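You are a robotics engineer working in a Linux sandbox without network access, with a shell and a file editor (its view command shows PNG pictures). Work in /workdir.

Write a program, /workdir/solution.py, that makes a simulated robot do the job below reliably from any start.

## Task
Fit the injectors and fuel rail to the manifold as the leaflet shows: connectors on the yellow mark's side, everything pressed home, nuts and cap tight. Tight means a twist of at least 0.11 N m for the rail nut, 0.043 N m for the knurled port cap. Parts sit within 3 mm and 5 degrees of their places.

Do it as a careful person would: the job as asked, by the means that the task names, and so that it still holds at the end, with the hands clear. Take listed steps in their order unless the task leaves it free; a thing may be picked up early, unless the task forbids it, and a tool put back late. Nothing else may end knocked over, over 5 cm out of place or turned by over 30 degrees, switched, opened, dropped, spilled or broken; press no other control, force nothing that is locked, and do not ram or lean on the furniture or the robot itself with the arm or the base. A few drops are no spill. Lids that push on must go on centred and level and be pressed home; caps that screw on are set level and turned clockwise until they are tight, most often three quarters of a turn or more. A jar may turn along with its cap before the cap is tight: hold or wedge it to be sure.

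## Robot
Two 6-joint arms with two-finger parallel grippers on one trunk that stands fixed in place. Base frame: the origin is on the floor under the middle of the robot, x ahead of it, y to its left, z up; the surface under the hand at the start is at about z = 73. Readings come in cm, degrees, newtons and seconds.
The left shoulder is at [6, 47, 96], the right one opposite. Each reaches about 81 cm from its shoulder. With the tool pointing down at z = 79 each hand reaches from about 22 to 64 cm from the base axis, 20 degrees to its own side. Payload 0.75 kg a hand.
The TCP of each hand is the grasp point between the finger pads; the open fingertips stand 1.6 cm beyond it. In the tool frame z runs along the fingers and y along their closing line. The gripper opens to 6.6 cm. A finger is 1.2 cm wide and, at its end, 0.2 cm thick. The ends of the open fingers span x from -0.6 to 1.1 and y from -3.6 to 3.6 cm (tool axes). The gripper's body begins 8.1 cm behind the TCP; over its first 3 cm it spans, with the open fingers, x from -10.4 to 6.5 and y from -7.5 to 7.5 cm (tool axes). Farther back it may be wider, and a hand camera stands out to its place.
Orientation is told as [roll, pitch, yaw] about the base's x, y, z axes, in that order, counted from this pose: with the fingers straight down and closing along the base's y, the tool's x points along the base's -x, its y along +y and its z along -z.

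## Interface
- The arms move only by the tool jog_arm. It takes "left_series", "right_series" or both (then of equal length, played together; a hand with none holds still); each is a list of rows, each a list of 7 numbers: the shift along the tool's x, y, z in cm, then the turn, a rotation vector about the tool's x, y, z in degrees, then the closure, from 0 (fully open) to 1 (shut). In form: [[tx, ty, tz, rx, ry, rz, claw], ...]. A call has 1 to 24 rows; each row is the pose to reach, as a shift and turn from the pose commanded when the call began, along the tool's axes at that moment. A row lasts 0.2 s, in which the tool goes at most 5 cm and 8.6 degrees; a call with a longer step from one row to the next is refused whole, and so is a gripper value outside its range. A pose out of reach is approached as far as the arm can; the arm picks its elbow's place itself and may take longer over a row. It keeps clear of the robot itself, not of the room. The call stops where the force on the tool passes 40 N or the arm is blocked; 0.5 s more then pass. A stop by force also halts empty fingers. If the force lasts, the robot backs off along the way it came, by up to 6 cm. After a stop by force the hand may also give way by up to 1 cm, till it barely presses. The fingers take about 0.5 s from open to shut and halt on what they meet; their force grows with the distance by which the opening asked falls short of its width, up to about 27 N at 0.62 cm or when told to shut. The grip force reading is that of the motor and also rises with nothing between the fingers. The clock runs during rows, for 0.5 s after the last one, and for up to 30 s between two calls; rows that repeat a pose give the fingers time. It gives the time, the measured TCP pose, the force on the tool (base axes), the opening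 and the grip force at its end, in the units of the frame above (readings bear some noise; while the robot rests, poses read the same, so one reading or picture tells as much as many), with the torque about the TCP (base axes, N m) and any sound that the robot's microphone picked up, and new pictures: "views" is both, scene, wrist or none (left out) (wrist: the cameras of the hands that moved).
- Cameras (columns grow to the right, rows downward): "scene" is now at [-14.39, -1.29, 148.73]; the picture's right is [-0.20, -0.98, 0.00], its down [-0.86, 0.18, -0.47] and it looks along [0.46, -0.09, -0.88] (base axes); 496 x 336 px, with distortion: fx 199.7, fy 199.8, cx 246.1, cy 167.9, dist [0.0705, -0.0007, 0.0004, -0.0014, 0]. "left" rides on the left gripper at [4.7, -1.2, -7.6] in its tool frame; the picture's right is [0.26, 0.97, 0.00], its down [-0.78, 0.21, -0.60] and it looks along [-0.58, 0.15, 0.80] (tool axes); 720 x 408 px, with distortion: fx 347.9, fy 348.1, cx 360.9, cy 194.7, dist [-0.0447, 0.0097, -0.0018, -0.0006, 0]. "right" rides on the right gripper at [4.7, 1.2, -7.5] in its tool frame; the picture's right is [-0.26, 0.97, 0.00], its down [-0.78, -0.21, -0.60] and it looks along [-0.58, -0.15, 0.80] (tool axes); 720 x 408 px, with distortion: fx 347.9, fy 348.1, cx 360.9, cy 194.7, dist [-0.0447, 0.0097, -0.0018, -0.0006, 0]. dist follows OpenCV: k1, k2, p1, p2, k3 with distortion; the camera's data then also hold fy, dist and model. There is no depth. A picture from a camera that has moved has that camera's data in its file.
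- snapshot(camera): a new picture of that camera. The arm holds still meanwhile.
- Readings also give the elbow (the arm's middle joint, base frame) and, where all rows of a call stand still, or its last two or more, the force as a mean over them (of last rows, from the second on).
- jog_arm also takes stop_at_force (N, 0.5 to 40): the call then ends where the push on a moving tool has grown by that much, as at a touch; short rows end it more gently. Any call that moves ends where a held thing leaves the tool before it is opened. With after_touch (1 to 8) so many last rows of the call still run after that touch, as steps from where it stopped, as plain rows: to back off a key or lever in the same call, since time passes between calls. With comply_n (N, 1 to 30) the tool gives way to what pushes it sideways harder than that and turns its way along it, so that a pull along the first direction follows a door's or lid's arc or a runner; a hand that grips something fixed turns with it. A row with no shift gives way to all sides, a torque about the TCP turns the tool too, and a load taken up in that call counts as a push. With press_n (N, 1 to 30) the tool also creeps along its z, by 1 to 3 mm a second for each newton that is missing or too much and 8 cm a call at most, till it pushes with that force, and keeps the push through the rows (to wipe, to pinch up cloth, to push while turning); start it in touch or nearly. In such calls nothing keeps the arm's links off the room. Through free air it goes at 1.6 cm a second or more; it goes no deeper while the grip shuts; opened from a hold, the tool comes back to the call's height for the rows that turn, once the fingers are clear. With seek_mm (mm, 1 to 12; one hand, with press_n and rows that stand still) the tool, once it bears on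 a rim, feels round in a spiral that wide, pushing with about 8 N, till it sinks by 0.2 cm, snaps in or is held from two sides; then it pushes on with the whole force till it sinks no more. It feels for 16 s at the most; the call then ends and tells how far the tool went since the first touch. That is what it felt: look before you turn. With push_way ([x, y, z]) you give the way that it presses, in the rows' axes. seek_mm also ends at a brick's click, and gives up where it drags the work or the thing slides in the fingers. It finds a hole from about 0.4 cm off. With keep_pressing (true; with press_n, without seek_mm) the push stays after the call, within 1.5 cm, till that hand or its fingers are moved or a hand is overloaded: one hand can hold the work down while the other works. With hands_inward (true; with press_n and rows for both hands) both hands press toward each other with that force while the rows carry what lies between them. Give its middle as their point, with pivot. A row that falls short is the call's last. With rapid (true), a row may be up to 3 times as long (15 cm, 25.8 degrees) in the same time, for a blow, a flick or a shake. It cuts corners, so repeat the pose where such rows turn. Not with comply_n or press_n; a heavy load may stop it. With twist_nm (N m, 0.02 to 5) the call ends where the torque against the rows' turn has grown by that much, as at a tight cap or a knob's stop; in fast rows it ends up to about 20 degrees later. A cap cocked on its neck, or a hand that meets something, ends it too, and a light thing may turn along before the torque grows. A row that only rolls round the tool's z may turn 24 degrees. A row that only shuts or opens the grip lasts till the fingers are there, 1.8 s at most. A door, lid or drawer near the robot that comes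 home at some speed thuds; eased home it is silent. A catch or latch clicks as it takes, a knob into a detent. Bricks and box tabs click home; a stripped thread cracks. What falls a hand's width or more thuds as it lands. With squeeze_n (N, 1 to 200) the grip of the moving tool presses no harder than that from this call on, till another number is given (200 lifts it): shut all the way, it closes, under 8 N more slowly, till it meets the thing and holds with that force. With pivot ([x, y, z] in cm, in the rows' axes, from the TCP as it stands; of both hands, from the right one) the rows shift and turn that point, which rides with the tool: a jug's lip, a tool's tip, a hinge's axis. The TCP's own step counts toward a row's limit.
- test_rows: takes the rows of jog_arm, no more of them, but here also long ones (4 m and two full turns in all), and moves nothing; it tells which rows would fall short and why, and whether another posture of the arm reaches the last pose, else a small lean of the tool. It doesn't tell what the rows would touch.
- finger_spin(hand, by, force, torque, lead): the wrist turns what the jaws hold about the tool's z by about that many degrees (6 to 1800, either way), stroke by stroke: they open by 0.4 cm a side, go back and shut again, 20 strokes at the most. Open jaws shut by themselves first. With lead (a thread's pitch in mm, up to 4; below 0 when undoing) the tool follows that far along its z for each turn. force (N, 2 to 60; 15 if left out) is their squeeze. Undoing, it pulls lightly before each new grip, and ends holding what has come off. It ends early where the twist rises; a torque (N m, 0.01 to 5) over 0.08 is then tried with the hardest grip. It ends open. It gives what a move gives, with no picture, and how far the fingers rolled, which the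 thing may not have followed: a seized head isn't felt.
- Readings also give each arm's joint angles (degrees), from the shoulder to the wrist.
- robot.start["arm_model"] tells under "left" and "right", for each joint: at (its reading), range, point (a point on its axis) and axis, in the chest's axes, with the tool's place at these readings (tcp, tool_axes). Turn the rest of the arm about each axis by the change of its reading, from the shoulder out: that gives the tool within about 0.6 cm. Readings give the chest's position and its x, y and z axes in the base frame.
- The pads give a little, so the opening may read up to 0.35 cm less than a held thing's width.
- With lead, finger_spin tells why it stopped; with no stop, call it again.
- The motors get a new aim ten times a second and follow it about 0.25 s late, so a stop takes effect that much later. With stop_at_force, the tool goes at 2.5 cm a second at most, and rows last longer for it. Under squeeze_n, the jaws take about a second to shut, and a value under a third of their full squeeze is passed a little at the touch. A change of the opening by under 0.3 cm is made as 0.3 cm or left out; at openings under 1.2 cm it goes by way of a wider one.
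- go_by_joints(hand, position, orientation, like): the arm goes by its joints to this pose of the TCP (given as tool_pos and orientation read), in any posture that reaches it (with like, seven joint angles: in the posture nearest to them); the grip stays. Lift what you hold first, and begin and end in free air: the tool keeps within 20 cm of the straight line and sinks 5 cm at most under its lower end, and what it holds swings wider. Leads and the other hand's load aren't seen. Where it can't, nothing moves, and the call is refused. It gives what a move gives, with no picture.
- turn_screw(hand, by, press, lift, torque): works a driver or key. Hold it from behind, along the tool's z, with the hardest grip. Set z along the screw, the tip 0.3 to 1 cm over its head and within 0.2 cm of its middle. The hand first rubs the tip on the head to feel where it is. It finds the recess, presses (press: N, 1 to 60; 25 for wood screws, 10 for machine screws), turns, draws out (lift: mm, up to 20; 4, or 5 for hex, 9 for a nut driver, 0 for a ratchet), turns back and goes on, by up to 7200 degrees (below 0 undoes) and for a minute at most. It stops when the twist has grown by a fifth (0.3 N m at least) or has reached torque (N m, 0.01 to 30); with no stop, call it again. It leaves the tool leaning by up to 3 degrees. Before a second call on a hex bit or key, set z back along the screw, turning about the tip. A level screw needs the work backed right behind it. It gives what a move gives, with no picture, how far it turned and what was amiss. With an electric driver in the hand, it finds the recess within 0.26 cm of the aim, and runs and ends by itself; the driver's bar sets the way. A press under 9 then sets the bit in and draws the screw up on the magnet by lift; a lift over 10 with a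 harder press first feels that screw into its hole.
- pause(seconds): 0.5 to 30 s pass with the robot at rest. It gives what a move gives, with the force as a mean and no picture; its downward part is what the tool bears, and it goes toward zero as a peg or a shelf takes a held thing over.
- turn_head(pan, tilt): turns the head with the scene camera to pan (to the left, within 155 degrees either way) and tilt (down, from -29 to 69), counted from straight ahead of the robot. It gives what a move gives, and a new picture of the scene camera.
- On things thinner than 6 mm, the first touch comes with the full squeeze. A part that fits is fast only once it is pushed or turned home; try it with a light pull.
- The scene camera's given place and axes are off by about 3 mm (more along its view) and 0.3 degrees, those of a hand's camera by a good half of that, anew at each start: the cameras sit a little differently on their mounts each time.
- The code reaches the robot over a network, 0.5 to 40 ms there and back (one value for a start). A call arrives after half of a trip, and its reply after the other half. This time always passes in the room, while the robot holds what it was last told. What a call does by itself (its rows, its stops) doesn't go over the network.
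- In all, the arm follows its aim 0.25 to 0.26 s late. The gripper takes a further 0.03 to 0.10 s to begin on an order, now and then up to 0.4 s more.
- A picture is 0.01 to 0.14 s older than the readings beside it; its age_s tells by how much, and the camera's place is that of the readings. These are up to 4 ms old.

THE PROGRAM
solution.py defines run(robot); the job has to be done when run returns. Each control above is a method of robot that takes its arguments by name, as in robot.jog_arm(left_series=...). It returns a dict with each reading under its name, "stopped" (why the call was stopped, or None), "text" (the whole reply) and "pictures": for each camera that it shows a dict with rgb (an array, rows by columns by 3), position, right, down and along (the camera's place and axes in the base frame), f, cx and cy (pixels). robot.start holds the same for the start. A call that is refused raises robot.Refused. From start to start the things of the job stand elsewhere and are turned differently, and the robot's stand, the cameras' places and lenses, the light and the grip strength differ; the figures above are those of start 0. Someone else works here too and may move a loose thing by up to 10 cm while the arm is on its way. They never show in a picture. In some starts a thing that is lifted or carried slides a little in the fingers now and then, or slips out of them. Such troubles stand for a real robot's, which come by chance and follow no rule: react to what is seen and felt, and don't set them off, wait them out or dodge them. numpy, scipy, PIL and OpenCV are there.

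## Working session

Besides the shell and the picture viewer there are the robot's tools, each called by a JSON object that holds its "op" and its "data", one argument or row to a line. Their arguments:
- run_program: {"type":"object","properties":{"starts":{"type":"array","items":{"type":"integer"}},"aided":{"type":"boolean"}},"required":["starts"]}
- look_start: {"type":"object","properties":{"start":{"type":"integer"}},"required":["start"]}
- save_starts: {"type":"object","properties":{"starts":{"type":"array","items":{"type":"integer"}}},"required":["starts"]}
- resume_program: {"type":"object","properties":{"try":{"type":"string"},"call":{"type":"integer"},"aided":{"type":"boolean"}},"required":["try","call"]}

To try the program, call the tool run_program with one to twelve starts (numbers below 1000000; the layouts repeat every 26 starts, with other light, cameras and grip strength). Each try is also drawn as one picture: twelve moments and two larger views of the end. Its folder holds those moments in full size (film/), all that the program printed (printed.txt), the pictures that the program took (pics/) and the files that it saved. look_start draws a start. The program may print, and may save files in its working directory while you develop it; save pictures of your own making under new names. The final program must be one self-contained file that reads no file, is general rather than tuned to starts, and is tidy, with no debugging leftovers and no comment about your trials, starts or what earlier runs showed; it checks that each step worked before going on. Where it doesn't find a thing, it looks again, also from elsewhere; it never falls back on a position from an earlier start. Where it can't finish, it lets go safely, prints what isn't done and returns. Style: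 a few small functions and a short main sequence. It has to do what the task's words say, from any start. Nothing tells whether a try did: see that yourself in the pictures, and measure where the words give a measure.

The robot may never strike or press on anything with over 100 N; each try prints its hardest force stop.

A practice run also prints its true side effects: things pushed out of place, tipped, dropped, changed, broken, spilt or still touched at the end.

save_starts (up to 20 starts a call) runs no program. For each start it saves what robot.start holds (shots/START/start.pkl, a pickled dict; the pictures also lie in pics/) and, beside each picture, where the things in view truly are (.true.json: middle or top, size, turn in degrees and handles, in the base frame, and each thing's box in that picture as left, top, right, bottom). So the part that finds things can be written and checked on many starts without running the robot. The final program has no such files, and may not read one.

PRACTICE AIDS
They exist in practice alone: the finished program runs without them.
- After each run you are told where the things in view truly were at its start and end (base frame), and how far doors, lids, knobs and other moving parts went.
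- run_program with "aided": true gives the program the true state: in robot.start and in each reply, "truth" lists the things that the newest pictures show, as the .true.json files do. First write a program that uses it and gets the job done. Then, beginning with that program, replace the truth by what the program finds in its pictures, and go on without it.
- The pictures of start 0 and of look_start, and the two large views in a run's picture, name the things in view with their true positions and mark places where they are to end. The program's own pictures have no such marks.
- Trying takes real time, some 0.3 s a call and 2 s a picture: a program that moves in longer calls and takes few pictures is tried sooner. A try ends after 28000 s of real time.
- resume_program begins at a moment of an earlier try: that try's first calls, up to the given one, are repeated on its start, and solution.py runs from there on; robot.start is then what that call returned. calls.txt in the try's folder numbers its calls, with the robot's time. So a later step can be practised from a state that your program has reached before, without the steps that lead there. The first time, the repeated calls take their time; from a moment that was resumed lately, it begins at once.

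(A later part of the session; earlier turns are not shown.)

```bash
cd /workdir && cat src/g_plan* src/h_handle*
```

```text
# ---------------------------------------------------------------- choosing arm and grip

SPINS = rz(np.arange(0, -360, -15))


@dataclass
class Move:
    arm: Arm
    width: float
    source: np.ndarray      # the thing's pose now; a round thing may count as turned about its axis
    grip: np.ndarray
    target: np.ndarray
    is_last: bool = True


def efforts(arms, thing, poses, grips, count=0):
    """The effort for each pose of the thing, each arm and each grip."""
    costs = np.empty(poses.shape[:-2] + (len(arms), len(grips)))
    for (a, arm), width in product(enumerate(arms), set(grips.width)):
        alike = grips.width == width
        costs[..., a, alike] = arm.stroke_effort(poses[..., None, :, :] @ grips.pose[alike], width + SLACK, [thing], count)
    return costs + (grips.skew / 28) ** 2


def odd_grips(arms, thing, poses):
    """The easiest of many grips that pinch a thing askew, for where square ones lack room or reach."""
    def easiest(grips, count):
        return grips[np.argsort(efforts(arms, thing, poses, grips).min((0, 1)))[:count]]

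    holds = []
    for _ in range(20):
        grips = thing.kind.grips[RANDOM.integers(len(thing.kind.grips), size=6000 // len(poses))]
        change = twist(RANDOM.uniform(-1, 1, (len(grips), 6)) * (32, 8, 32, 0.1, 0, 0.1), (PAD_X, 0, 1.1))
        grips.pose, grips.skew, grips.is_spare = grips.pose @ change, np.degrees(np.arccos(change[:, 1, 1])), True
        holds.append(easiest(grips, 50))
    return easiest(thing.kind.keeping_clear(holds), 30)


def stopovers(thing, things, rests):
    """Free places where the thing could be put down on the table."""
    kind, n = thing.kind, 1500
    places = RANDOM.uniform((25, -45, 0), (58, 45, 0), (n, 3)) * RANDOM.choice([(1, 1, 1), (1, 0.3, 1)], n)
    poses = at(places) @ kind.strewn(n, rests)
    points = carry(poses, kind.shape.skin[0][:60])
    others = [t for t in things if t is not thing]
    free = clearance(others, points * (1, 1, 0) + (TABLE + 1.5) * UP, np.zeros(60), floor=-99) > 2.4
    may_roll = kind.is_round & (tilt_of(poses) > 10)
    return poses[free & (points[..., 0].min(1) > 24 + 8 * may_roll)][:60 if kind.is_round else 150]


def is_cramped(arms, thing, obstacle):
    """Whether this further obstacle would leave no good way to take the thing."""
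    grips, poses = thing.kind.grips, thing.pose @ SPINS
    tools = (poses[:, None] @ grips.pose)[efforts(arms, thing, poses, grips).min(1) < 4]
    points, radii = hand_balls(grips.width[0] + SLACK)
    return not len(tools) or clearance([obstacle], carry(tools, points), radii, floor=-99).max() < 1


def plan(arms, thing, seat, stroke=0, by_table=False):
    """The next move that brings the thing to its seat, by way of the table if need be.

    From the seat, the hand is to have room for a clockwise stroke of so many degrees.
    """
    def least(poses, count=0, extra=0.0):
        """For each row of poses, each arm and each grip: the least effort, and the pose that has it."""
        costs = efforts(arms, thing, poses, grips, count) + np.reshape(extra, (-1, 1, 1))
        costs += RANDOM.uniform(0, 0.3 * thing.setbacks, costs.shape)
        return costs.min(1), costs.argmin(1)

    kind, grips = thing.kind, thing.kind.grips
    spins = SPINS if kind.is_round else EYE[None]
    ways = spins if kind is RAIL else SPINS
    to_turn = np.sqrt(np.abs(yaw_of(ways))) / 10 * (kind is INJECTOR)
    here, there = (thing.pose @ spins)[None], (seat @ ways)[None]
    if least(here)[0].min() > 2 and kind is not RAIL:
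        grips = np.concatenate([grips, odd_grips(arms, thing, here[0])]).view(np.recarray)
    (take, take_as), (put, put_as) = least(here), least(there, stroke // 15, to_turn)
    pads = carry(grips.pose, (PAD_X, 0, 1.2))
    fuss = (0.3 * np.abs(pads[:, 1]) + 0.05 * pads[:, 1] ** 2) * (kind is RAIL)
    slant = 1 + grips.pose[:, 2, 2] + 5 * (1 - unit(carry(grips.pose, arms[0].mount[:3, 3]) - pads)[:, 2])
    put = np.where(grips.is_spare, np.inf, put + fuss + slant * (2 if stroke else 1))
    if by_table or (take + put).min() > put.min() + 3:
        stops = stopovers(thing, arms[0].things, kind.rests[:kind.steady])[:, None] @ spins[::2]
        costs, costs_as = least(stops)
        costs, onward = costs + fuss, put[0]
        for _ in range(3):
            values = 3 + (costs + onward).min((1, 2), initial=30 if by_table else np.inf)[:, None, None]
            onward = np.minimum(put[0], (costs + values).min(0, initial=np.inf))
        put, put_as, there = np.r_[put, costs + values], np.r_[put_as, costs_as], [*there, *stops]
        put[0] = np.inf if by_table else put[0]
    total = take + put
    k, a, g = np.unravel_index(total.argmin(), total.shape)
    if np.isinf(total.min()):
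        raise Trouble(f"there is no way to get hold of the {kind.name}")
    note("plan", kind.name, arms[a].side, "direct" if k == 0 else "relay", "cost", take[0, a, g], put[k, a, g], "pitch", 180 - tilt_of(grips.pose[g]), "top", bool(grips.pose[g][2, 0] > 0), "hold", f"w{grips.width[g]:.2f}s{grips.skew[g]:.0f}")
    source, target = here[0, take_as[0, a, g]], there[k][put_as[k, a, g]]
    return Move(arms[a], grips.width[g], source, grips.pose[g], target, k == 0)


def plan_aside(arm):
    """A pose on the table in which the held thing can be put down, at rest if the grip allows it."""
    hanging = turn(rotation_of(DOWN @ inv(arm.grip)))
    for rests in (arm.held.kind.rests[:1], arm.held.kind.rests[:2], [hanging]):
        spins = SPINS if arm.held.kind.is_round else EYE
        stops = (stopovers(arm.held, arm.things, rests)[:, None] @ spins).reshape(-1, 4, 4)
        costs = arm.effort(stops @ arm.grip, arm.opening + SLACK, [arm.held])
        if np.any(costs < 5):
            return stops[(costs + 0.02 * apart(stops[:, :3, 3], arm.held.middle)).argmin()]
    raise Trouble(f"there is no room to put down the {arm.held.kind.name}")


def plan_stroke(bench, thing, angle):
    """A grip from which an upright thing can be turned by this angle or a good part of it, and that part."""
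    grips = thing.kind.holds[0]
    grips = grips[(grips.pose[:, 2, 2] < -0.65) & (np.abs(grips.pose[:, 1, 1]) > 0.99)]
    poses = at(thing.pose[:3, 3]) @ SPINS[::-1 if angle > 0 else 1]
    extra = 0.5 * (1 + grips.pose[:, 2, 2]) + [[0.1 * (arm is not bench.busy)] for arm in bench.arms]
    for count in range(min(8, int(abs(angle) / 15) + 1), 0, -1):
        costs = efforts(bench.arms, thing, poses, grips, count) + extra
        if costs.min() < 0.5 + 3 / count:
            k, a, g = np.unravel_index(costs.argmin(), costs.shape)
            note("plan stroke", bench.arms[a].side, costs.min(), 180 - tilt_of(grips.pose[g]), count)
            move = Move(bench.arms[a], grips.width[g], thing.pose, inv(thing.pose) @ poses[k] @ grips.pose[g], thing.pose)
            return move, np.clip(angle, -15 * count, 15 * count)
    raise Trouble(f"no hand has room to turn the {thing.kind.name}")


# ---------------------------------------------------------------- taking, carrying and setting down

def close_on(arm, thing, T, width, within=0.1):
    """Come down to a tool pose and shut the fingers on a thing that is about this wide."""
    if apart(arm.pose[:2, 3], T[:2, 3]) > 2.5 * within:
        arm.settle(lifted(0.6, T), 0.3)
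    arm.settle(T, within)
    arm.fingers(0, thing.kind.squeeze)
    if not -0.7 < arm.width - width < 0.65:
        note("width", arm.width, width)
        raise Trouble(f"the fingers missed the {thing.kind.name}")


def pick_up(bench, thing, move):
    """Take a loose thing, aiming by close pictures, and lift it."""
    arm = bench.use(move.arm)
    thing.pose, views = move.source, []
    arm.travel(thing.pose @ move.grip @ at(0, 0, -5), move.width + SLACK)
    for near in (at(0, 0, -1.5), EYE):
        views.append(arm.snap())
        T, match = fit_edges(views, thing.shape, thing.pose, (1, 0.15), blockers=bench.others(thing))
        score = colour_scores(views, thing.shape, T[None], exact=True)[0]
        note("hover", match, score, T[:3, 3] - thing.pose[:3, 3], rotation_of(T @ inv(thing.pose)))
        if match < 0.4 or score < 0.2:
            raise Trouble(f"the {thing.kind.name} is no longer where it was")
        thing.pose = T
        arm.slide(lifted(0.6, thing.pose @ move.grip @ near))
    close_on(arm, thing, thing.pose @ move.grip, move.width)
    off = inv(move.grip) @ inv(thing.pose) @ arm.pose
    note("shut", arm.width, arm.reply[arm.side + "_grip_force"], off[:3, 3], rotation_of(off))
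    arm.held, arm.grip = thing, move.grip @ at(off[:3, 3] * (1, 0, 1)) @ ry(rotation_of(off)[1])
    arm.slide(lifted(3, arm.pose))
    sense_grip(arm, arm.snap())


def sense_grip(arm, view):
    """Correct how the thing sits in the fingers, where it may have slid."""
    thing, shape = arm.held, arm.held.shape
    if abs(arm.grip[2, 1]) > 0.2:       # pinched askew, only to be put down again
        return
    frame = at(carry(arm.grip, (PAD_X, 0, 1.3))) @ rz(yaw_of(arm.grip @ rz(90)) - 90)
    view.pose = inv(frame) @ arm.grip @ arm.mount
    rock = 3 if thing.kind in (INJECTOR, REGULATOR) else 1
    slip = np.array((rock, 10, 1 if thing.kind.is_round else 6, 0.35, 0.06, 0.35))
    slid = twist(RANDOM.normal(size=(5, 300, 6)) * np.linspace(0, 1.6, 300)[:, None] * slip) @ inv(frame)
    starts = [inv(frame), search([view], shape, slid[0], slip / 2, -99)[0]]
    starts += [poses[edge_scores(view, shape, poses).argmax()] for poses in slid]

    def refined(T):
        T, match = fit_edges([view], shape, T, (rock, 3, 2, 0.12, 0.05, 0.12), np.zeros(3), reaches=(7, 4, 3))
        change = np.r_[rotation_of(T @ frame), (T @ frame)[:3, 3]]
        return T, match + 0.4 * colour_scores([view], shape, T[None], True)[0] - 0.06 * np.linalg.norm(change / slip)

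    T, score = max(map(refined, starts), key=score_of)
    note("in hand" if np.abs(rotation_of(T @ frame)).max() < 6 and apart((T @ frame)[:3, 3], 0) < 0.3 else "SLID", score, (T @ frame)[:3, 3], rotation_of(T @ frame))
    arm.grip = inv(frame @ T) @ arm.grip
    thing.pose, view.pose = arm.pose @ inv(arm.grip), arm.pose @ arm.mount
    note("   in hand", round(tilt_of(thing.pose)), tell(thing))


def sense_shift(bench, view, kind, place):
    """How far what bears this kind of thing is seen from where the arm's readings put it, about this place."""
    base = bench.all(RAIL if kind in (REGULATOR, CAP) else MANIFOLD)[0]
    T, match = fit_edges([view], base.shape, base.pose, (0.3, 0.15), place, bench.others(base))
    shift = T @ inv(base.pose)
    note("manifold", match, carry(shift, place) - place, rotation_of(shift))
    return shift if match > 0.35 else EYE


def let_go(arm):
    if arm.is_shut:
        arm.held = None
        arm.fingers(arm.opening + SLACK + 0.1)
        arm.slide(lifted(3, arm.pose))


def lay(arm, target):
    """Put the held thing down on the table, and let it come to rest between the fingers."""
    arm.travel(lifted(3, target @ arm.grip))
    sense_grip(arm, arm.snap())
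    arm.settle(lifted(0.6, target @ arm.grip), 0.2)
    arm.nudge(-0.4 * UP, -0.7 * UP)
    arm.held.pose, arm.held = target, None
    for wider in (0.6, 0, 1.8):
        arm.fingers(min(arm.opening + wider, WIDE))
    arm.slide(lifted(3, arm.pose))


def free_hand(arm):
    if arm.held and not arm.held.fitted:
        lay(arm, plan_aside(arm))
    let_go(arm)


def fetch(bench, kind, seat, **wishes):
    """Get a loose thing of this kind into a hand that can bring it to the seat."""
    for _ in range(5):
        bench.work = bench.seek(kind, seat[:3, 3])
        move = plan(bench.arms, bench.work, seat, **wishes)
        pick_up(bench, bench.work, move)
        if move.is_last:
            return move
        lay(move.arm, move.target)
    raise Trouble(f"the {kind.name} could not be got into a useful grip")


def hover(bench, move, entry, heights, aside=(0, 0, 0)):
    """Bring the held thing over its seat, which it meets at the height entry; gives the seat as it is seen."""
    arm, thing = move.arm, move.arm.held
    for height in heights:
        view = arm.snap()
        sense_grip(arm, view)
        T = (move.target @ arm.grip)[None]
        if arm.margin(T) < -3 or arm.room(T, skip=[thing]) < -0.55:
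            raise Trouble(f"the {thing.kind.name} has slid too far in the fingers")
        target = sense_shift(bench, view, thing.kind, move.target[:3, 3] + entry * UP) @ move.target
        arm.settle(lifted(entry + height, at(aside) @ target @ arm.grip), 0.2 if height > 0.6 else 0.07)
    return target


def insert(bench, step, seat):
    """Fetch a part and lower it into its seat."""
    move = fetch(bench, step.kind, seat)
    arm, thing, peck, drift = move.arm, move.arm.held, min(step.entry - step.depth, 0.75), np.zeros(3)
    arm.travel(lifted(step.entry + 3, move.target @ arm.grip))
    for attempt in range(6):
        target = hover(bench, move, step.entry, (1.0, 0.3)[attempt > 0:], -drift)
        arm.nudge(*np.outer(np.linspace(0, 1.2 * peck + 0.3, 7)[1:], -UP))
        sense_grip(arm, arm.snap())
        left = thing.middle - carry(target, thing.shape.middle)
        note("lowered", left, arm.force)
        if left[2] < step.entry + 0.3 - peck and np.hypot(*left[:2]) < 0.25 + 0.3 * peck:
            thing.fitted = True
            if left[2] > step.depth + 0.25:
                arm.slide(lifted(step.depth - left[2], arm.pose), 0.5)
            return
        drift = np.clip(drift + 0.4 * left * (1, 1, 0), -0.15, 0.15)
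        arm.slide(lifted(step.entry + 0.6 - left[2], arm.pose))
    raise Trouble(f"the {step.kind.name} does not go into its seat")


def start_thread(bench, step, seat):
    """Fetch a part, set it on its thread and turn it till it holds against a light pull."""
    move = fetch(bench, step.kind, seat, stroke=60)
    arm, thing = move.arm, move.arm.held
    arm.travel(lifted(step.entry + 3, move.target @ arm.grip))
    for attempt in range(5):
        target = hover(bench, move, step.entry, (1.2, 0.5)[attempt > 0:])
        arm.nudge(*np.outer(np.linspace(0.2, 1.6, 8), -UP))
        arm.swing(target[:3, 3], -60, -0.2)
        height = arm.pose[2, 3]
        note("set down", (thing.pose - target)[:3, 3], arm.force)
        arm.slide(lifted(0.7, arm.pose), 0.3)
        note("pulled", arm.pose[2, 3] - height, arm.force, peek(arm, thing))
        if arm.pose[2, 3] < height + 0.3:
            thing.fitted = True
            arm.slide(lifted(height - arm.pose[2, 3], arm.pose))
            let_go(arm)
            thing.pose = lifted(step.depth, seat)
            return
        arm.slide(lifted(1, arm.pose))
        arm.swing(target[:3, 3], 60)
    raise Trouble(f"the {step.kind.name} does not catch its thread")


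# ---------------------------------------------------------------- pressing and turning what is on its seat

PRESSING = np.array([ry(-lean) @ DOWN @ rz(roll) @ at(-PAD_X - 0.45 * np.cos(np.radians(roll)), 0, -TIP_Z)
                     for lean in (8, 16, 24, 32, 40) for roll in (0, 180)])
FIRM = 27       # newtons, for a push fit


def reach_over(bench, thing, move):
    """Bring the open hand over a thing on its seat; gives the thing's pose as it is seen."""
    arm = bench.use(move.arm)
    arm.travel(lifted(3, thing.pose @ move.grip), move.width + SLACK)
    return sense_shift(bench, arm.snap(), thing.kind, thing.middle) @ thing.pose


def press_top(bench, thing, point, opening):
    """Press on a point on top of a thing with the corners of the fingertips, and feel that it is down."""
    poses = at(point) @ SPINS[:, None] @ PRESSING
    costs = np.array([arm.effort(poses, opening, [thing]) + 0.3 * (arm is not bench.busy)
                      + 0.003 * np.abs(arm.joints(poses) - arm.q).max(-1) for arm in bench.arms])
    if np.isinf(costs.min()):
        raise Trouble(f"no hand has room to press on the {thing.kind.name}")
    a, k, g = np.unravel_index(costs.argmin(), costs.shape)
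    arm, T = bench.use(bench.arms[a]), poses[k, g]
    arm.travel(lifted(2.5, T), opening + 2)
    T = sense_shift(bench, arm.snap(), thing.kind, point) @ T
    arm.fingers(opening)
    arm.settle(lifted(0.8, T))
    arm.nudge(-0.2 * UP, -0.4 * UP)
    height = arm.push(carry(arm.pose @ inv(T), point), FIRM, 0.6) - T[2, 3]
    note("pressed", height, "tilt", 180 - tilt_of(T))
    arm.slide(lifted(2.5, T))
    if not -0.45 < height < 0.3:
        raise Trouble(f"the {thing.kind.name} is not down on its seat")


def press_seal(bench, seal, seat):
    let_go(bench.busy)
    seal.pose = seat
    press_top(bench, seal, carry(seat, (0, 0, 1.08)), 1.1)


def press_rail(bench, rail, seat):
    if bench.busy.held:
        bench.busy.push(carry(bench.busy.pose, (PAD_X, 0, 1)), FIRM - 4, 0.6)
    let_go(bench.busy)
    rail.pose = seat
    for y in sorted((-11, 11), key=lambda y: -y * bench.busy.sign):
        press_top(bench, rail, carry(seat, (0, y, RAIL_TOP)), 0.6)


def regrip(bench, thing, pose, angle=0):
    """Take a new hold of a thing that stands loose on its seat; tells how much of the angle that hold can turn."""
    let_go(bench.busy)
    thing.pose = lifted(0.1, pose)
    move, part = plan_stroke(bench, thing, angle)
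    seen = reach_over(bench, thing, move)
    close_on(move.arm, thing, seen @ move.grip, move.width)
    move.arm.held, move.arm.grip, thing.pose = thing, inv(seen) @ move.arm.pose, seen
    return part


def snap_in(bench, thing, seat):
    """Push a part down till it is heard to snap home."""
    if not bench.busy.held:
        regrip(bench, thing, seat)
    for extra in (0, 2, 4):
        bench.busy.push(thing.pose[:3, 3], FIRM + extra, 0.7)
        if any("snap" in sound for sound in bench.sounds):
            return
    raise Trouble(f"the {thing.kind.name} does not snap home")


def press_injector(bench, injector, seat):
    """Turn the injector till its connector faces the yellow mark's side, then push it home."""
    angle, agreed = yaw_of(inv(injector.pose) @ seat), 0
    for _ in range(14):
        part = regrip(bench, injector, seat @ rz(-angle), angle) if abs(angle) > 10 or not bench.busy.held else angle
        arm, start = bench.busy, bench.busy.pose
        if abs(part) > 1:
            arm.swing(injector.pose[:3, 3], part)
            angle -= yaw_of(arm.pose @ inv(start))
        view = arm.snap()
        home = sense_shift(bench, view, INJECTOR, seat[:3, 3]) @ seat
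        home = lifted(np.clip((injector.pose - home)[2, 3], 0.1, 0.6), home)
        T, match = max((fit_edges([view], injector.shape, home @ rz(aside - angle), (0.5, 0.5, 4, 0.06, 0.06, 0.1),
                                  carry(home, 4 * UP)) for aside in (-7, 0, 7)), key=score_of)
        error = yaw_of(inv(T) @ home @ rz(-angle))
        angle += 0.6 * error
        note("to turn", angle, "error", error, match, tell(injector))
        agreed = agreed + 1 if abs(error) < 3 else 0
        if abs(angle) < 1.2 and agreed > 1:
            return snap_in(bench, injector, seat)
    raise Trouble("the injector does not turn to the yellow mark's side")


def screw_down(bench, thing, seat, pitch, torque):
    """Turn a part clockwise, stroke by stroke, till it has withstood this torque three times running."""
    move, angle = plan_stroke(bench, thing, -120)
    arm, way, resisted = move.arm, (thing.pose - seat)[2, 3], 0
    home = lifted(-way, reach_over(bench, thing, move))
    while resisted < (3 if way < 0.1 else 8):
        if way < -5 * pitch:
            raise Trouble(f"the {thing.kind.name} does not get tight")
        T = lifted(max(way, 0), home @ move.grip)
        close_on(arm, thing, T, move.width, 0.2)
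        start = arm.pose
        log = [feel(arm, start, home)]  # dbg
        arm.swing(home[:3, 3], angle, twist_nm=0.03 + torque / 3)
        log += [feel(arm, start, home)]  # dbg
        resisted = resisted + 1 if arm.reply["stopped"] else 0
        if resisted and yaw_of(arm.pose @ inv(start)) > angle + 15:
            arm.swing(home[:3, 3], -20, twist_nm=torque)
            log += [feel(arm, start, home)]  # dbg
        way += pitch * yaw_of(arm.pose @ inv(start)) / 360
        arm.fingers(move.width + SLACK)
        note("stroke", way, *log, peek(arm, thing) if resisted or way < 0.1 else "")
        arm.swing(home[:3, 3], -yaw_of(arm.pose @ inv(T)), 0.6)
    if way > 0.2:
        raise Trouble(f"the {thing.kind.name} binds before it is down")
```

```bash
cd /workdir && cat src/i_steps*; cat dev/devtail.py; cat dev/go.sh dev/build.py dev/ed.py dev/n.sh
```

```text
# ---------------------------------------------------------------- the steps of the leaflet

@dataclass
class Step:
    kind: Kind
    seats: np.ndarray       # in the manifold's frame
    entry: float            # the height over the seat at which the part meets it
    depth: float            # the height to which it goes without force
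    place: Callable
    fasten: Callable = None


RAIL_SEAT = at(0, 0, [8.8])
STEPS = (
    Step(SEAL, lifted(3.77, PORTS), 0.56, 0.46, insert, press_seal),
    Step(INJECTOR, lifted(3.1, PORTS), 1.75, 0.45, insert, press_injector),
    Step(SPACER, lifted(POST_TOP, STUDS), STUD_TOP - POST_TOP, 0.3, insert),
    Step(RAIL, RAIL_SEAT, 1.65, 0.4, insert, press_rail),
    Step(NUT, RAIL_SEAT @ lifted(RAIL_TOP, STUDS), 1.15, 0.66, start_thread,
         partial(screw_down, pitch=0.125, torque=0.13)),
    Step(REGULATOR, RAIL_SEAT @ at(0, -RAIL_END, RAIL_TOP), 1.3, 0.5, insert, snap_in),
    Step(CAP, RAIL_SEAT @ at(0, RAIL_END, 3.7), 1.0, 0.3, start_thread, partial(screw_down, pitch=0.1, torque=0.05)),
)


def check_seat(bench, step, thing, seat):
    """Look whether a part that was last near its seat is on it."""
    kind, doubt = step.kind, np.array((1, 1, 4, 0.04, 0.04, 0.1))
    views = bench.look(carry(seat, kind.shape.bounds[1] * UP), 15 + 0.5 * kind.size, thing)
    for view in views:
        view.pose = inv(sense_shift(bench, view, kind, seat[:3, 3])) @ view.pose
    poses = lifted(RANDOM.uniform(0, step.depth + 0.2, 400), seat) @ rz(RANDOM.uniform(0, 360, 400) * (kind is INJECTOR))
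    T, score = search(views, kind.shape, poses, doubt)
    T, match = fit_edges(views, kind.shape, T, doubt, blockers=bench.others(thing), reaches=(5, 3))
    thing.fitted = score * match > 0.15 and apart(T[:2, 3], seat[:2, 3]) < 0.3
    thing.pose = T if thing.fitted else thing.pose
    note("check seat", kind.name, thing.fitted, score, match, (T - seat)[:3, 3], rotation_of(inv(seat) @ T), tell(thing))


def recover(bench, step, seat):
    """After trouble: empty the hand, and find out what became of the part."""
    free_hand(bench.busy)
    if bench.work:
        bench.work.setbacks += 1
        if apart(bench.work.pose[:2, 3], seat[:2, 3]) < 2:
            check_seat(bench, step, bench.work, seat)


def fit(bench, step, seat):
    """Put a part on its seat, unless it is there already, and fasten it."""
    if not (bench.work and bench.work.fitted):
        bench.sounds.clear()
        step.place(bench, step, seat)
    if step.fasten:
        step.fasten(bench, bench.work, seat)
    let_go(bench.busy)
    bench.work.pose = seat
    note("DONE", step.kind.name, peek(bench.busy, bench.work))


def clear_the_way(bench, step, seat):
    """Move those parts for a late step that the fitted rail would put out of reach."""
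    rail = Thing(RAIL, bench.manifold.pose @ RAIL_SEAT[0], True)
    for thing in bench.all(step.kind):
        if thing is bench.work or is_cramped(bench.arms, thing, rail):
            bench.work = thing
            thing = bench.work = bench.seek(step.kind, thing.middle)
        if is_cramped(bench.arms, thing, rail):
            move = plan(bench.arms, thing, seat, by_table=True)
            pick_up(bench, thing, move)
            lay(move.arm, move.target)


def persist(bench, action, step, seat):
    """Carry out an action, picking up again after trouble; tells whether it worked."""
    bench.work = None
    for attempt in range(7):
        try:
            if attempt:
                recover(bench, step, seat)
            action(bench, step, seat)
            return True
        except (Trouble, bench.robot.Refused) as trouble:
            print(f"Trouble: {trouble}")
            note("TROUBLE", trouble)
    return False


def assemble(bench):
    bench.survey()
    for step in STEPS[4:]:
        persist(bench, clear_the_way, step, bench.manifold.pose @ step.seats[0])
    for step in STEPS:
        for seat in sorted(bench.manifold.pose @ step.seats, key=lambda T: abs(T[1, 3])):
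            if not persist(bench, fit, step, seat):
                return
            yield step.kind.name


def run(robot):
    bench, undone = Bench(robot), [step.kind.name for step in STEPS for _ in step.seats]
    try:
        for name in assemble(bench):
            undone.remove(name)
        free_hand(bench.busy)
        bench.busy.park()
    except (Trouble, robot.Refused) as trouble:
        print(f"Trouble: {trouble}")
    print("Not fitted: " + ", ".join(undone) if undone else "All parts are fitted.")


import pickle, time, traceback, os, json
np.set_printoptions(precision=2, suppress=True, linewidth=200)
cv2.setNumThreads(1)
CALLS, CROPS, TRUTH, STATE = [0], [], [], dict(pages=0)
NOTES, OUT = open('notes.txt', 'w'), open('out.pkl', 'wb')
def note(*a):
    a = [round(float(x), 2) if isinstance(x, (float, np.floating)) else x for x in a]
    NOTES.write(' '.join(map(str, [f"[{CALLS[0]}]", *a])) + '\n'); NOTES.flush()
class Spy:
    def __init__(s, robot): s._r = robot; s.start = robot.start; s.Refused = robot.Refused
    def __getattr__(s, name):
        f = getattr(s._r, name)
        def call(**kw):
            try: rep = f(**kw)
            finally: CALLS[0] += 1
            extra = [l for l in rep['text'].split('\n') if not l.startswith(('left_', 'right_', 'chest', 'head', 'clock', 'truth', 'taken')) and 'joints allow' not in l and 'stops so far' not in l]
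            pickle.dump(('log', (CALLS[0], name, kw, {k: v for k, v in rep.items() if k not in ('pictures', 'text') and (k != 'truth' or name == 'snapshot')}, extra)), OUT)
            if (extra or rep.get('stopped')) and 'torque grew' not in str(rep.get('stopped')): note('   !', name, ' | '.join(extra).replace('the commanded pose is now the measured one', '')[:300])
            if 'truth' in rep: TRUTH[:] = rep['truth']
            if CALLS[0] > STATE.get('limit', 3500): raise SystemError('call limit')
            return rep
        return call
def tell(thing):
    c = carry(thing.pose, thing.shape.corners); c = (c.min(0) + c.max(0)) / 2
    ts = [t for t in TRUTH if t['name'].endswith(thing.kind.name)]
    if not ts: return ''
    t = min(ts, key=lambda t: apart(t['centre'], c))
    return f"| true {t['centre'][:2]} z {t['foot_top_z']} tilt {t['tilt']} yaw {t['yaw']:.0f} mine-true {(c - t['centre']).round(1)}"
def peek(arm, thing):
    if not TRUTH: return ''
    arm.snap(); return tell(thing)
def feel(arm, start, home):
    r = arm.reply; D = arm.pose @ inv(start)
    return f"({yaw_of(D):.0f} w{arm.width:.2f} M{np.array(r[arm.side + '_wrist_torque'])[2]:.2f} d{apart(carry(D, home[:3, 3])[:2], home[:2, 3]):.2f}{'*' if r['stopped'] else ''})"
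def crop(v, P, cm, items, label, size=200):
    u = v.project(np.array(P, float)[None])[0]; scale = size / 2 / (cm * v.focus[0] / apart(P, v.eye))
    M = np.array([[scale, 0, size / 2 - scale * u[0]], [0, scale, size / 2 - scale * u[1]]])
    im = cv2.warpAffine(v.rgb, M, (size, size), flags=cv2.INTER_CUBIC)
    for shape, T, blockers in items:
        for p in v.outline(shape, T, blockers)[1]:
            cv2.circle(im, tuple((16 * (M @ np.r_[p, 1])).astype(int)), 8, (255, 0, 255), -1, cv2.LINE_AA, 4)
    cv2.putText(im, f'{CALLS[0]} {label}', (2, 11), 0, 0.4, (255, 255, 0), 1, cv2.LINE_AA)
    return im
def keep_crop(view, thing, label):
    CROPS.append(crop(view, thing.middle, min(0.6 * thing.kind.size + 0.8, 9), [(thing.shape, thing.pose, ())], label))
    if len(CROPS) == 45: flush_crops()
def flush_crops():
    if CROPS:
        ims = CROPS + [0 * CROPS[0]] * (-len(CROPS) % 9)
        cv2.imwrite(f"fits{STATE['pages']}.jpg", np.vstack([np.hstack(ims[i:i + 9]) for i in range(0, len(ims), 9)])[..., ::-1], [1, 90])
        STATE['pages'] += 1; CROPS.clear()
_sense_grip = sense_grip
def sense_grip(arm, view):
    r = _sense_grip(arm, view); keep_crop(view, arm.held, 'hand'); return r
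_snap = Arm.snap
def snap(self):
    v = _snap(self)
    d = {k: x for k, x in v.__dict__.items() if k not in ('smooth', 'colours')}
    d.update(call=CALLS[0], tool=self.pose, mount=self.mount, width=self.width, side=self.side, grip=self.grip, held=self.held and self.held.kind.name,
             things=[(t.kind.name, t.pose, t.fitted) for t in self.things], truth=list(TRUTH))
    d['rgb'] = cv2.imencode('.jpg', d['rgb'][..., ::-1], [cv2.IMWRITE_JPEG_QUALITY, 93, cv2.IMWRITE_JPEG_SAMPLING_FACTOR, cv2.IMWRITE_JPEG_SAMPLING_FACTOR_444])[1]; d['free'] = cv2.imencode('.png', d['free'])[1]
    pickle.dump(('view', d), OUT); OUT.flush()
    return v
Arm.snap = snap
KINDS = {k.name: k for k in LOOSE + (MANIFOLD, LEAFLET, base_plate().kind)}
def checkpoint(b, label, **extra):
    things = b.things + [b.work] * (b.work is not None and b.work not in b.things)
    st = dict(call=CALLS[0], things=[dict(t.__dict__, kind=t.kind.name) for t in things], n=len(b.things), busy=b.busy and b.busy.side, extra=extra, sounds=b.sounds,
              work=b.work and things.index(b.work), random=RANDOM.bit_generator.state, count=STATE['count'],
              arms=[dict({k: v for k, v in a.__dict__.items() if k not in ('robot', 'things', 'held', 'reply', 'sounds')}, held=a.held and b.things.index(a.held)) for a in b.arms])
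    pickle.dump(st, open(f'ck_{CALLS[0]}.pkl', 'wb')); note('CHECKPOINT', label, 'cpu', round(time.process_time()))
def restore(b, robot):
    st = pickle.load(open(open('/workdir/dev/resume.txt').read().strip(), 'rb')); CALLS[0] = st['call']
    b.robot = robot; things = []; b.sounds = st['sounds']; RANDOM.bit_generator.state = st['random']
    for d in st['things']:
        t = Thing(KINDS[d['kind']], d['pose']); t.__dict__.update(d, kind=t.kind); things.append(t)
    b.arms, b.things, b.work = [], things[:st['n']], st['work'] and things[st['work']]
    for d in st['arms']:
        a = Arm.__new__(Arm); a.__dict__.update(d); a.robot, a.things, a.sounds = robot, b.things, b.sounds
        a.held = d['held'] and b.things[d['held']]; a.read(robot.start); b.arms.append(a)
    b.busy = next((a for a in b.arms if a.side == st['busy']), None)
    STATE.update(skip=st['count'], work=b.work, trouble=st['extra'].get('trouble'))
_persist, _recover, _run = persist, recover, run
def recover(b, step, seat):
    checkpoint(b, 'trouble', trouble=True); _recover(b, step, seat)
def persist(b, action, step, seat):
    STATE['count'] = STATE.get('count', 0) + 1
    if STATE['count'] < STATE.get('skip', 0): return True
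    if STATE['count'] >= STATE.get('skip', 0) + STATE.get('steps', 99): raise SystemError('enough')
    def act(b, step, seat):
        if STATE.pop('trouble', None): b.work = STATE['work']; raise Trouble('resumed')
        action(b, step, seat)
    if not STATE.get('trouble') and (action is fit or STATE['count'] == 1): checkpoint(b, 'before ' + step.kind.name)
    return _persist(b, act, step, seat)
def run(robot):
    robot = Spy(robot)
    try:
        if robot.start['clock'] > 0:
            Bench.__init__, Bench.survey = restore, lambda b: None
        _run(robot)
    except Exception:
        note(traceback.format_exc()[-1500:]); print(traceback.format_exc()[-300:])
    flush_crops(); OUT.flush()
    note('cpu', time.process_time())
#!/bin/bash
# go.sh [run call [steps]]
cd /workdir; python3 dev/build.py dev/devtail.py
if [ -n "$3" ]; then echo "STATE['steps']=$3" >> solution.py; fi
python3 -m py_compile solution.py; python3 -m pyflakes solution.py 2>/dev/null | grep -v "redefinition\|imported but"
if [ -n "$1" ]; then ls /workdir/runs/$1*/ck_$2.pkl | tee dev/resume.txt; fi
import glob,sys
src=''.join(open(f).read() for f in sorted(glob.glob('/workdir/src/[a-y]_*.py')))
for f in sys.argv[1:]: src+=open(f).read()
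open('/workdir/solution.py','w').write(src)
import glob
def sub(old,new,count=1):
    hits=[f for f in glob.glob('/workdir/src/*.py') if old in open(f).read()]
    assert len(hits)==1,(old[:70],hits)
    s=open(hits[0]).read();assert count==0 or s.count(old)==count,(old[:70],s.count(old))
    open(hits[0],'w').write(s.replace(old,new))
def func(start,new):
    """replace the def/class that begins with this text"""
    hits=[f for f in glob.glob('/workdir/src/*.py') if start in open(f).read()]
    assert len(hits)==1,(start,hits)
    L=open(hits[0]).read().split('\n');i=next(k for k,l in enumerate(L) if start in l)
    ind=len(L[i])-len(L[i].lstrip());j=i+1
    while j<len(L) and (not L[j].strip() or len(L[j])-len(L[j].lstrip())>ind): j+=1
    while not L[j-1].strip(): j-=1
    if not new.strip():
        while j<len(L) and not L[j].strip(): j+=1
    open(hits[0],'w').write('\n'.join(L[:i]+(new.strip('\n').split('\n') if new.strip() else [])+L[j:]))
#!/bin/bash
# n.sh run from to [pattern]
awk -v a=$2 -v b=$3 '{c=substr($1,2)+0; if(c>=a&&c<=b) print}' /workdir/runs/$1/notes.txt | grep -v "] settle\|] manifold" | grep -E "${4:-.}" | cut -c1-210
```

```bash
cd /workdir && ls runs/032_start2 | head -30; ls runs/032_start2/film; du -sh runs; df -h . | tail -1; cat dev/t86.py | head -60
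```

```text
calls.txt
ck_1000.pkl
ck_1287.pkl
ck_141.pkl
ck_1457.pkl
ck_1506.pkl
ck_175.pkl
ck_235.pkl
ck_294.pkl
ck_357.pkl
ck_442.pkl
ck_481.pkl
ck_545.pkl
ck_642.pkl
ck_724.pkl
ck_814.pkl
ck_858.pkl
ck_912.pkl
film
film.png
fits0.jpg
fits1.jpg
notes.txt
out.pkl
pics
printed.txt
solution.py
00_0s.png
01_47s.png
02_127s.png
03_211s.png
04_448s.png
05_685s.png
06_940s.png
07_1156s.png
08_1577s.png
09_1944s.png
10_2516s.png
11_2690s.png
3.1G	runs
/dev/vda        252G  4.7G   77G   6% /
exec(open('/workdir/dev/show.py').read().split("if __name")[0])
cv2.setNumThreads(1)
View.smooth=cached_property(View.smooth.fget.__wrapped__);View.smooth.__set_name__(View,'smooth')
def ring(colour):
    def f(R,h,b,m,c,o):
        s=Shape(0.12,b);s.cylinder(colour,R,o,h-o)
        for z,r in ((0,m),(c,b),(h-c,b),(h,m)): s.circle(at(0,0,z),r)
        return s
    return f
def nut(R,f,r,h,g,t,b,c):
    s=Shape(0.12,b);s.cylinder("brass",R,0,f);s.cylinder("brass",r,f,h,rims=(1,));s.cylinder("grey",g,h,t,rims=(1,),flanks=False)
    for z in (0.05,t-c): s.circle(at(0,0,z),b)
    return s
def cap(R,h,r,t):
    s=Shape(0.12);s.cylinder("dark",R,0,h);s.cylinder("glossy",r,h,t,rims=(1,),flanks=False);return s
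def reg(R,a,b,o,o0,o1,r,h,f0,f1,r2,h2,r3,t):
    s = Shape(0.2)
    s.cylinder("grey", a, 0, b, rims=(0,));s.cylinder("dark", o, o0, o1);s.cylinder("brass", r, b, h);s.cylinder("brass", R, f0, f1)
    s.cylinder("brass", r2, h, h2, rims=(1,), flanks=False);s.cylinder("brass", r3, h2, t);return s
M=dict(seal=(ring('orange'),dict(R=0.925,h=1.08,b=0.46,m=0.58,c=0.1,o=0.02)),spacer=(ring('light'),dict(R=0.9,h=2.45,b=0.41,m=0.53,c=0.1,o=0.02)),
 nut=(nut,dict(R=0.9,f=0.16,r=0.76,h=0.9,g=0.62,t=1.0,b=0.42,c=0.05)),cap=(cap,dict(R=0.77,h=1.38,r=0.7,t=1.46)),
 regulator=(reg,dict(R=2.07,a=0.52,b=1.3,o=0.66,o0=0.3,o1=0.56,r=1.81,h=3.55,f0=2.27,f1=2.53,r2=1.3,h2=4.05,r3=0.24,t=5.15)))
ALL=pickle.load(open('dev/hover.pkl','rb'))
for kn in sys.argv[1:]:
    shape,P=M[kn];D=[toview(k) for k in ALL if k['kind']==kn]
    if len(D)>40:
        ang=np.array([unit(carry(inv(v.T),v.eye))[2] for v in D]);D=[D[i] for i in np.r_[np.argsort(ang)[:16],np.argsort(ang)[16::4]]]
    def val(P):
        s=shape(**P);return np.mean([fit_edges([v],s,v.T,(0.3,0.05),reaches=(3,))[1] for v in D])
    for it in range(3):
        s=shape(**P)
        for v in D: v.T=fit_edges([v],s,v.T,(1,0.3))[0]
        z=np.array([carry(v.T,s.corners)[:,2].min() if kn=='regulator' else v.T[2,3] for v in D if kn=='regulator' or tilt_of(v.T)<20])-73
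        print(kn,len(D),round(val(P),3),'z',z.mean().round(2),z.std().round(2),P)
        for k in list(P)[1:]*(it<2):
            xs=P[k]+0.02*np.arange(-3,4);ys=np.array([val(dict(P,**{k:x})) for x in xs])
            w=np.exp((ys-ys.max())/0.003);P[k]=round(float(w@xs/w.sum()),3)
```

```bash
cd /workdir && cat dev/show.py dev/zoom.py dev/calls.py dev/track.py
```

```text
exec(open('/workdir/dev/lib.py').read())
def records(d):
    f=open(f'/workdir/runs/{d}/out.pkl','rb')
    while True:
        try: yield pickle.load(f)
        except Exception: return
def toview(k):
    v=View.__new__(View);v.__dict__.update(k);v.rgb=cv2.imdecode(k['rgb'],1)[...,::-1].copy();v.free=cv2.imdecode(k['free'],0);return v
def kept(d,calls=None): return [toview(k) for t,k in records(d) if t=='view' and (calls is None or k['call'] in calls)]
def logs(d): return [k for t,k in records(d) if t=='log']
KINDS={k.name:k for k in LOOSE+(MANIFOLD,LEAFLET,base_plate().kind)}
def things_of(v): return [Thing(KINDS[n],T,f) for n,T,f in v.things]
def load_ck(path):
    st=pickle.load(open(path,'rb'));things=[]
    for d in st['things']:
        t=Thing(KINDS[d['kind']],d['pose']);t.__dict__.update(d,kind=t.kind);things.append(t)
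    arms=[]
    for d in st['arms']:
        a=Arm.__new__(Arm);a.__dict__.update(d);a.things=things;a.held=d['held'] and things[d['held']];arms.append(a)
    return things,arms
if __name__=='__main__':
    want=[]
    for a in sys.argv[2:]:
        if a.isdigit(): want.append(int(a))
        elif a[0].isdigit(): x,y=a.split('-');want+=range(int(x),int(y)+1)
    full='full' in sys.argv
    ims=[]
    for v in kept(sys.argv[1],want):
            cx=400 if v.side=='left' else 320
            im=v.rgb
            if 'model' in sys.argv: im=draw(v,[(t.shape,t.pose) for t in things_of(v)[3:] if apart(t.middle,v.eye)<35],1)
            im=(im if full else cv2.resize(im[20:260,cx-140:cx+140],None,fx=1.15,fy=1.15,interpolation=cv2.INTER_CUBIC)).copy()
            cv2.putText(im,str(v.call),(2,14),0,0.5,(255,255,0),1,cv2.LINE_AA);ims.append(im)
    n=2 if full else 5
    ims+=[0*ims[0]]*(-len(ims)%n if len(ims)>n else 0)
    cv2.imwrite('v/o.jpg',np.vstack([np.hstack(ims[i:i+n]) for i in range(0,len(ims),n)])[...,::-1],[1,88])
exec(open('/workdir/dev/show.py').read().split("if __name__")[0])
# zoom.py run calls... : held thing with and without model
want=[]
for a in sys.argv[2:]:
    if a.isdigit(): want.append(int(a))
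    elif a[0].isdigit(): x,y=a.split('-');want+=range(int(x),int(y)+1)
A,B=[],[]
for v in kept(sys.argv[1],want):
    if not v.held: continue
    k=KINDS[v.held];T=v.tool@inv(v.grip);P=carry(T,k.shape.middle);cm=0.3*k.size+0.6
    a=crop(v,P,cm,380);b=crop(v,P,cm,380,[(k.shape,T)])
    cv2.putText(a,str(v.call),(2,14),0,0.5,(255,255,0),1,cv2.LINE_AA);A.append(a);B.append(b)
cv2.imwrite('v/o.jpg',np.vstack([np.hstack(A),np.hstack(B)])[...,::-1],[1,90])
exec(open('/workdir/dev/show.py').read().split("if __name__")[0])
import re
d=sys.argv[1];a,b=map(int,sys.argv[2:4])
ck=sorted(glob.glob(f'runs/{d}/ck_*'),key=lambda f:int(re.search(r'ck_(\d+)',f)[1]))[0]
things,arms=load_ck(ck)
for c,name,kw,rep,ex in logs(d):
    if a<=c<=b and name=='jog_arm':
        A=arms['right_series' in kw];A.sounds=[];A.read(dict(rep,text=''));T=A.pose;rows=kw[A.side+'_series']
        print(c,A.side[0],len(rows),'claw',round(rows[-1][6],2),'tip',carry(T,(PAD_X,0,TIP_Z)),'z',T[:3,2],'F',A.force,'w',A.width,rep[A.side+'_grip_force'],'t',rep['clock'],(rep['stopped'] or '')[:60])
exec(open('/workdir/dev/show.py').read().split("if __name")[0])
# track.py run name [from to]: new places of things
seen=[];a,b=(map(int,sys.argv[3:5]) if len(sys.argv)>3 else (0,9999))
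for c,name,kw,rep,extra in logs(sys.argv[1]):
    for t in rep.get('truth',[]):
        if sys.argv[2] in t['name'] and not any(n==t['name'] and apart(p,t['centre'])<0.15 and abs(ti-t['tilt'])<3 and abs(y-t['yaw'])<3 for n,p,ti,y in seen):
            seen.append((t['name'],t['centre'],t['tilt'],t['yaw']))
            if a<=c<=b: print(c,NAMES.get(t['name'],t['name']),t['centre'],t['foot_top_z'],t['tilt'],t['yaw'])
```

View /workdir/runs/032_start2/film.png

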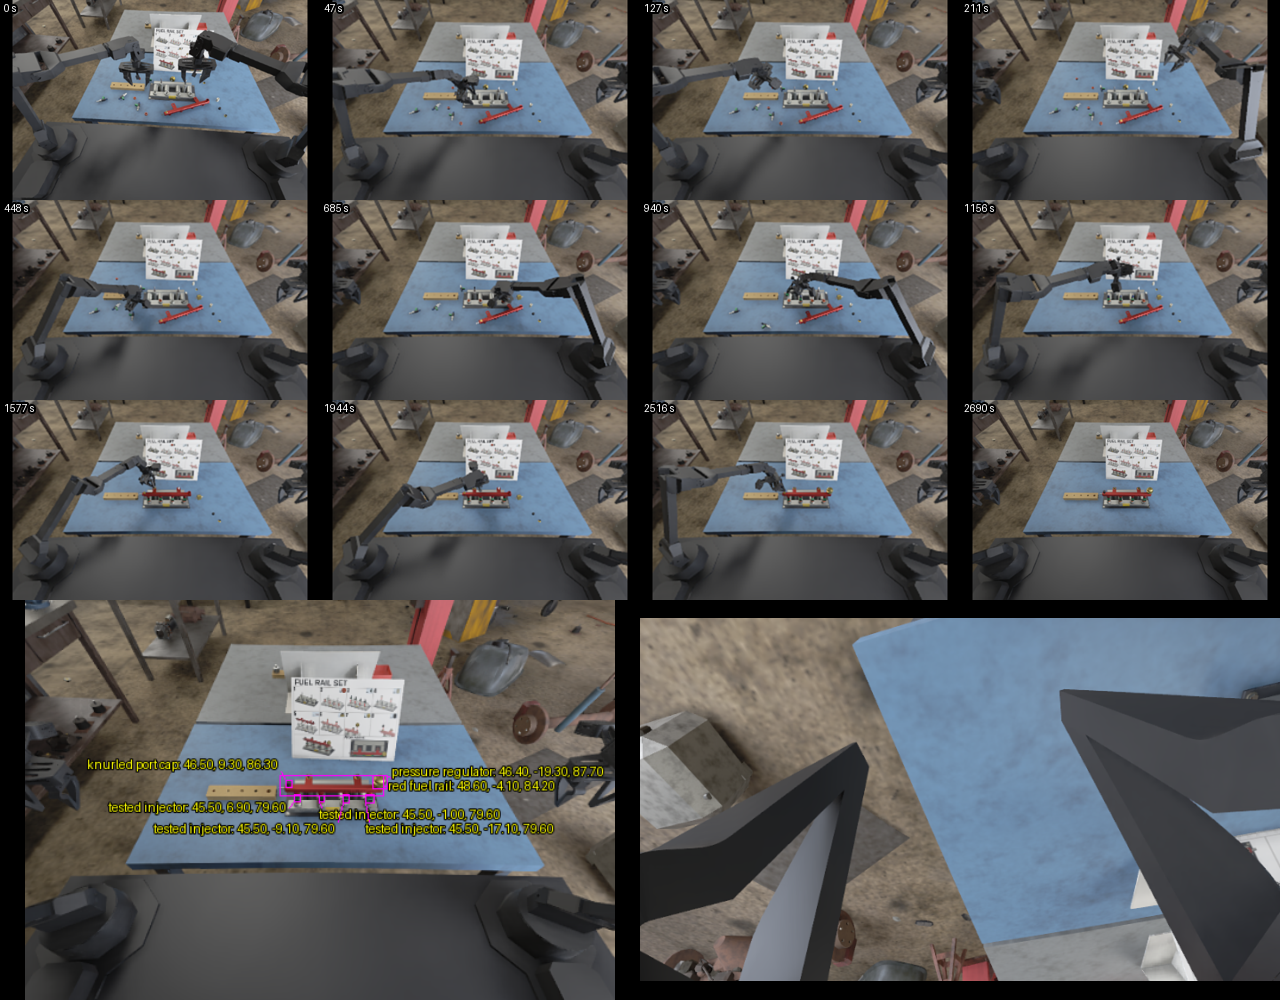

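```bash
cd /workdir && cat dev/lib.py | head -60; cat dev/t79.py; ls runs/032_start2/pics | head -5; ls runs/032_start2/pics | wc -l
```

```text
import glob,pickle,json,sys,time
sys.path.insert(0,'/workdir/v');from mont import mont
for _f in sorted(glob.glob('/workdir/src/[a-z]_*.py')): exec(compile(open(_f).read(),_f,'exec'))
np.set_printoptions(precision=2,suppress=True,linewidth=170)
def draw(view,items,scale=2):
    im=cv2.resize(view.rgb,None,fx=scale,fy=scale,interpolation=cv2.INTER_CUBIC)
    for shape,T in items:
        _,uv,n=view.outline(shape,T)
        for p,q in zip(uv,n):
            t=q[::-1]*[1,-1]*0.5
            cv2.line(im,tuple((((p-t)+.5)*scale*16-8).astype(int)),tuple((((p+t)+.5)*scale*16-8).astype(int)),(255,0,255) ,1,cv2.LINE_AA,4)
    return im
def crop(v,P,cm=4,size=240,items=()):
    P=np.array(P,float);u=v.project(P[None])[0];half=cm*v.focus[0]/apart(P,v.eye);scale=size/2/half
    M=np.array([[scale,0,size/2-scale*u[0]],[0,scale,size/2-scale*u[1]]])
    im=cv2.warpAffine(v.rgb,M,(size,size),flags=cv2.INTER_CUBIC)
    for shape,T in items:
        _,uv,n=v.outline(shape,T)
        for p in uv:
            cv2.circle(im,tuple((16*(M@np.r_[p,1])).astype(int)),8,(255,0,255),-1,cv2.LINE_AA,4)
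    return im
def oldviews():
    out=[]
    for d in pickle.load(open('/workdir/dev/views3.pkl','rb')):
        if d['width']<6.4: continue
        v=View.__new__(View);v.rgb=d['rgb'];v.free=d['free'];v.pose=d['T'];v.dist=d['dist'];K=d['K'];v.focus=np.array([K[0,0],K[1,1]]);v.centre=K[:2,2].copy();v.run=d['run'];v.i=d['i'];out.append(v)
    return out
def note(*a): print(*[round(float(x),2) if isinstance(x,(float,np.floating)) else x for x in a])
def unpack(ds):
    out=[]
    for d in ds:
        v=View.__new__(View);v.__dict__.update(d);out.append(v)
    return out
NAMES={'tested injector':'injector','orange injector seal':'seal','rail spacer':'spacer','rail nut':'nut','red fuel rail':'rail','pressure regulator':'regulator','drilled board':'board','knurled port cap':'cap','leaflet':'leaflet'}
def truth(s):
    out=[]
    for f in glob.glob(f'/workdir/shots/{s%26}/pics/*.true.json'):
        j=json.load(open(f))
        for t in (j if isinstance(j,list) else j['things']):
            if not any(o[0]==NAMES[t['name']] and apart(o[1],t['centre'])<0.1 for o in out): out.append((NAMES[t['name']],np.array(t['centre']),t.get('tilt',0)))
    return out
def bbc(t):
    c=carry(t.pose,t.shape.corners);return (c.min(0)+c.max(0))/2
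def loadrun(d):
    o=pickle.load(open(f'/workdir/runs/{d}/out.pkl','rb'))
    K={k.name:k for k in LOOSE+(MANIFOLD,LEAFLET)}
    things=[base_plate()]+[Thing(K[n],T,True) for n,T in o['things'][1:]]
    return o,unpack(o['left']['views'])+unpack(o['right']['views']),things
def fakearms(o,things):
    arms=[]
    for side in('left','right'):
        A=Arm.__new__(Arm);A.side=side;A.sign=1 if side=='left' else -1;A.shoulder=np.array([6,47*A.sign,96.]);A.things=things
        A.errors=o[side]['errors'];A.mount=o[side]['mount'];A.held=None;A.opening=WIDE;arms.append(A)
    return arms
import re,glob,numpy as np,collections,sys
np.set_printoptions(precision=2,suppress=True,linewidth=170)
D=collections.defaultdict(list)
num=lambda s:[float(x) for x in re.findall(r'-?\d+\.?\d*',s)]
for f in glob.glob(f'runs/{sys.argv[1]}_*/notes.txt'):
    k=None;h=0
    for l in open(f):
        w=l.split()
        if len(w)<3: continue
        if w[1]=='plan' and w[2]!='stroke': kind,side=w[2],w[3];h=0
        if w[1]=='hover': h=h+np.array(num(l)[3:6])
        if w[1]=='shut': k=(kind,side);sh=num(l)[3:6]
        if k and (w[1]=='SLID' or w[1:3]==['in','hand']): D[k].append(np.r_[h,sh,num(l)[2:5]]);k=None
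for k in sorted(D): a=np.array(D[k]);print(k,len(a),'hover',a[:,:3].mean(0),'shut',a[:,3:6].mean(0),a[:,3:6].std(0),'inhand',a[:,6:].mean(0),a[:,6:].std(0))
000_left.json
000_left.png
000_right.json
000_right.png
000_scene.json
552
```

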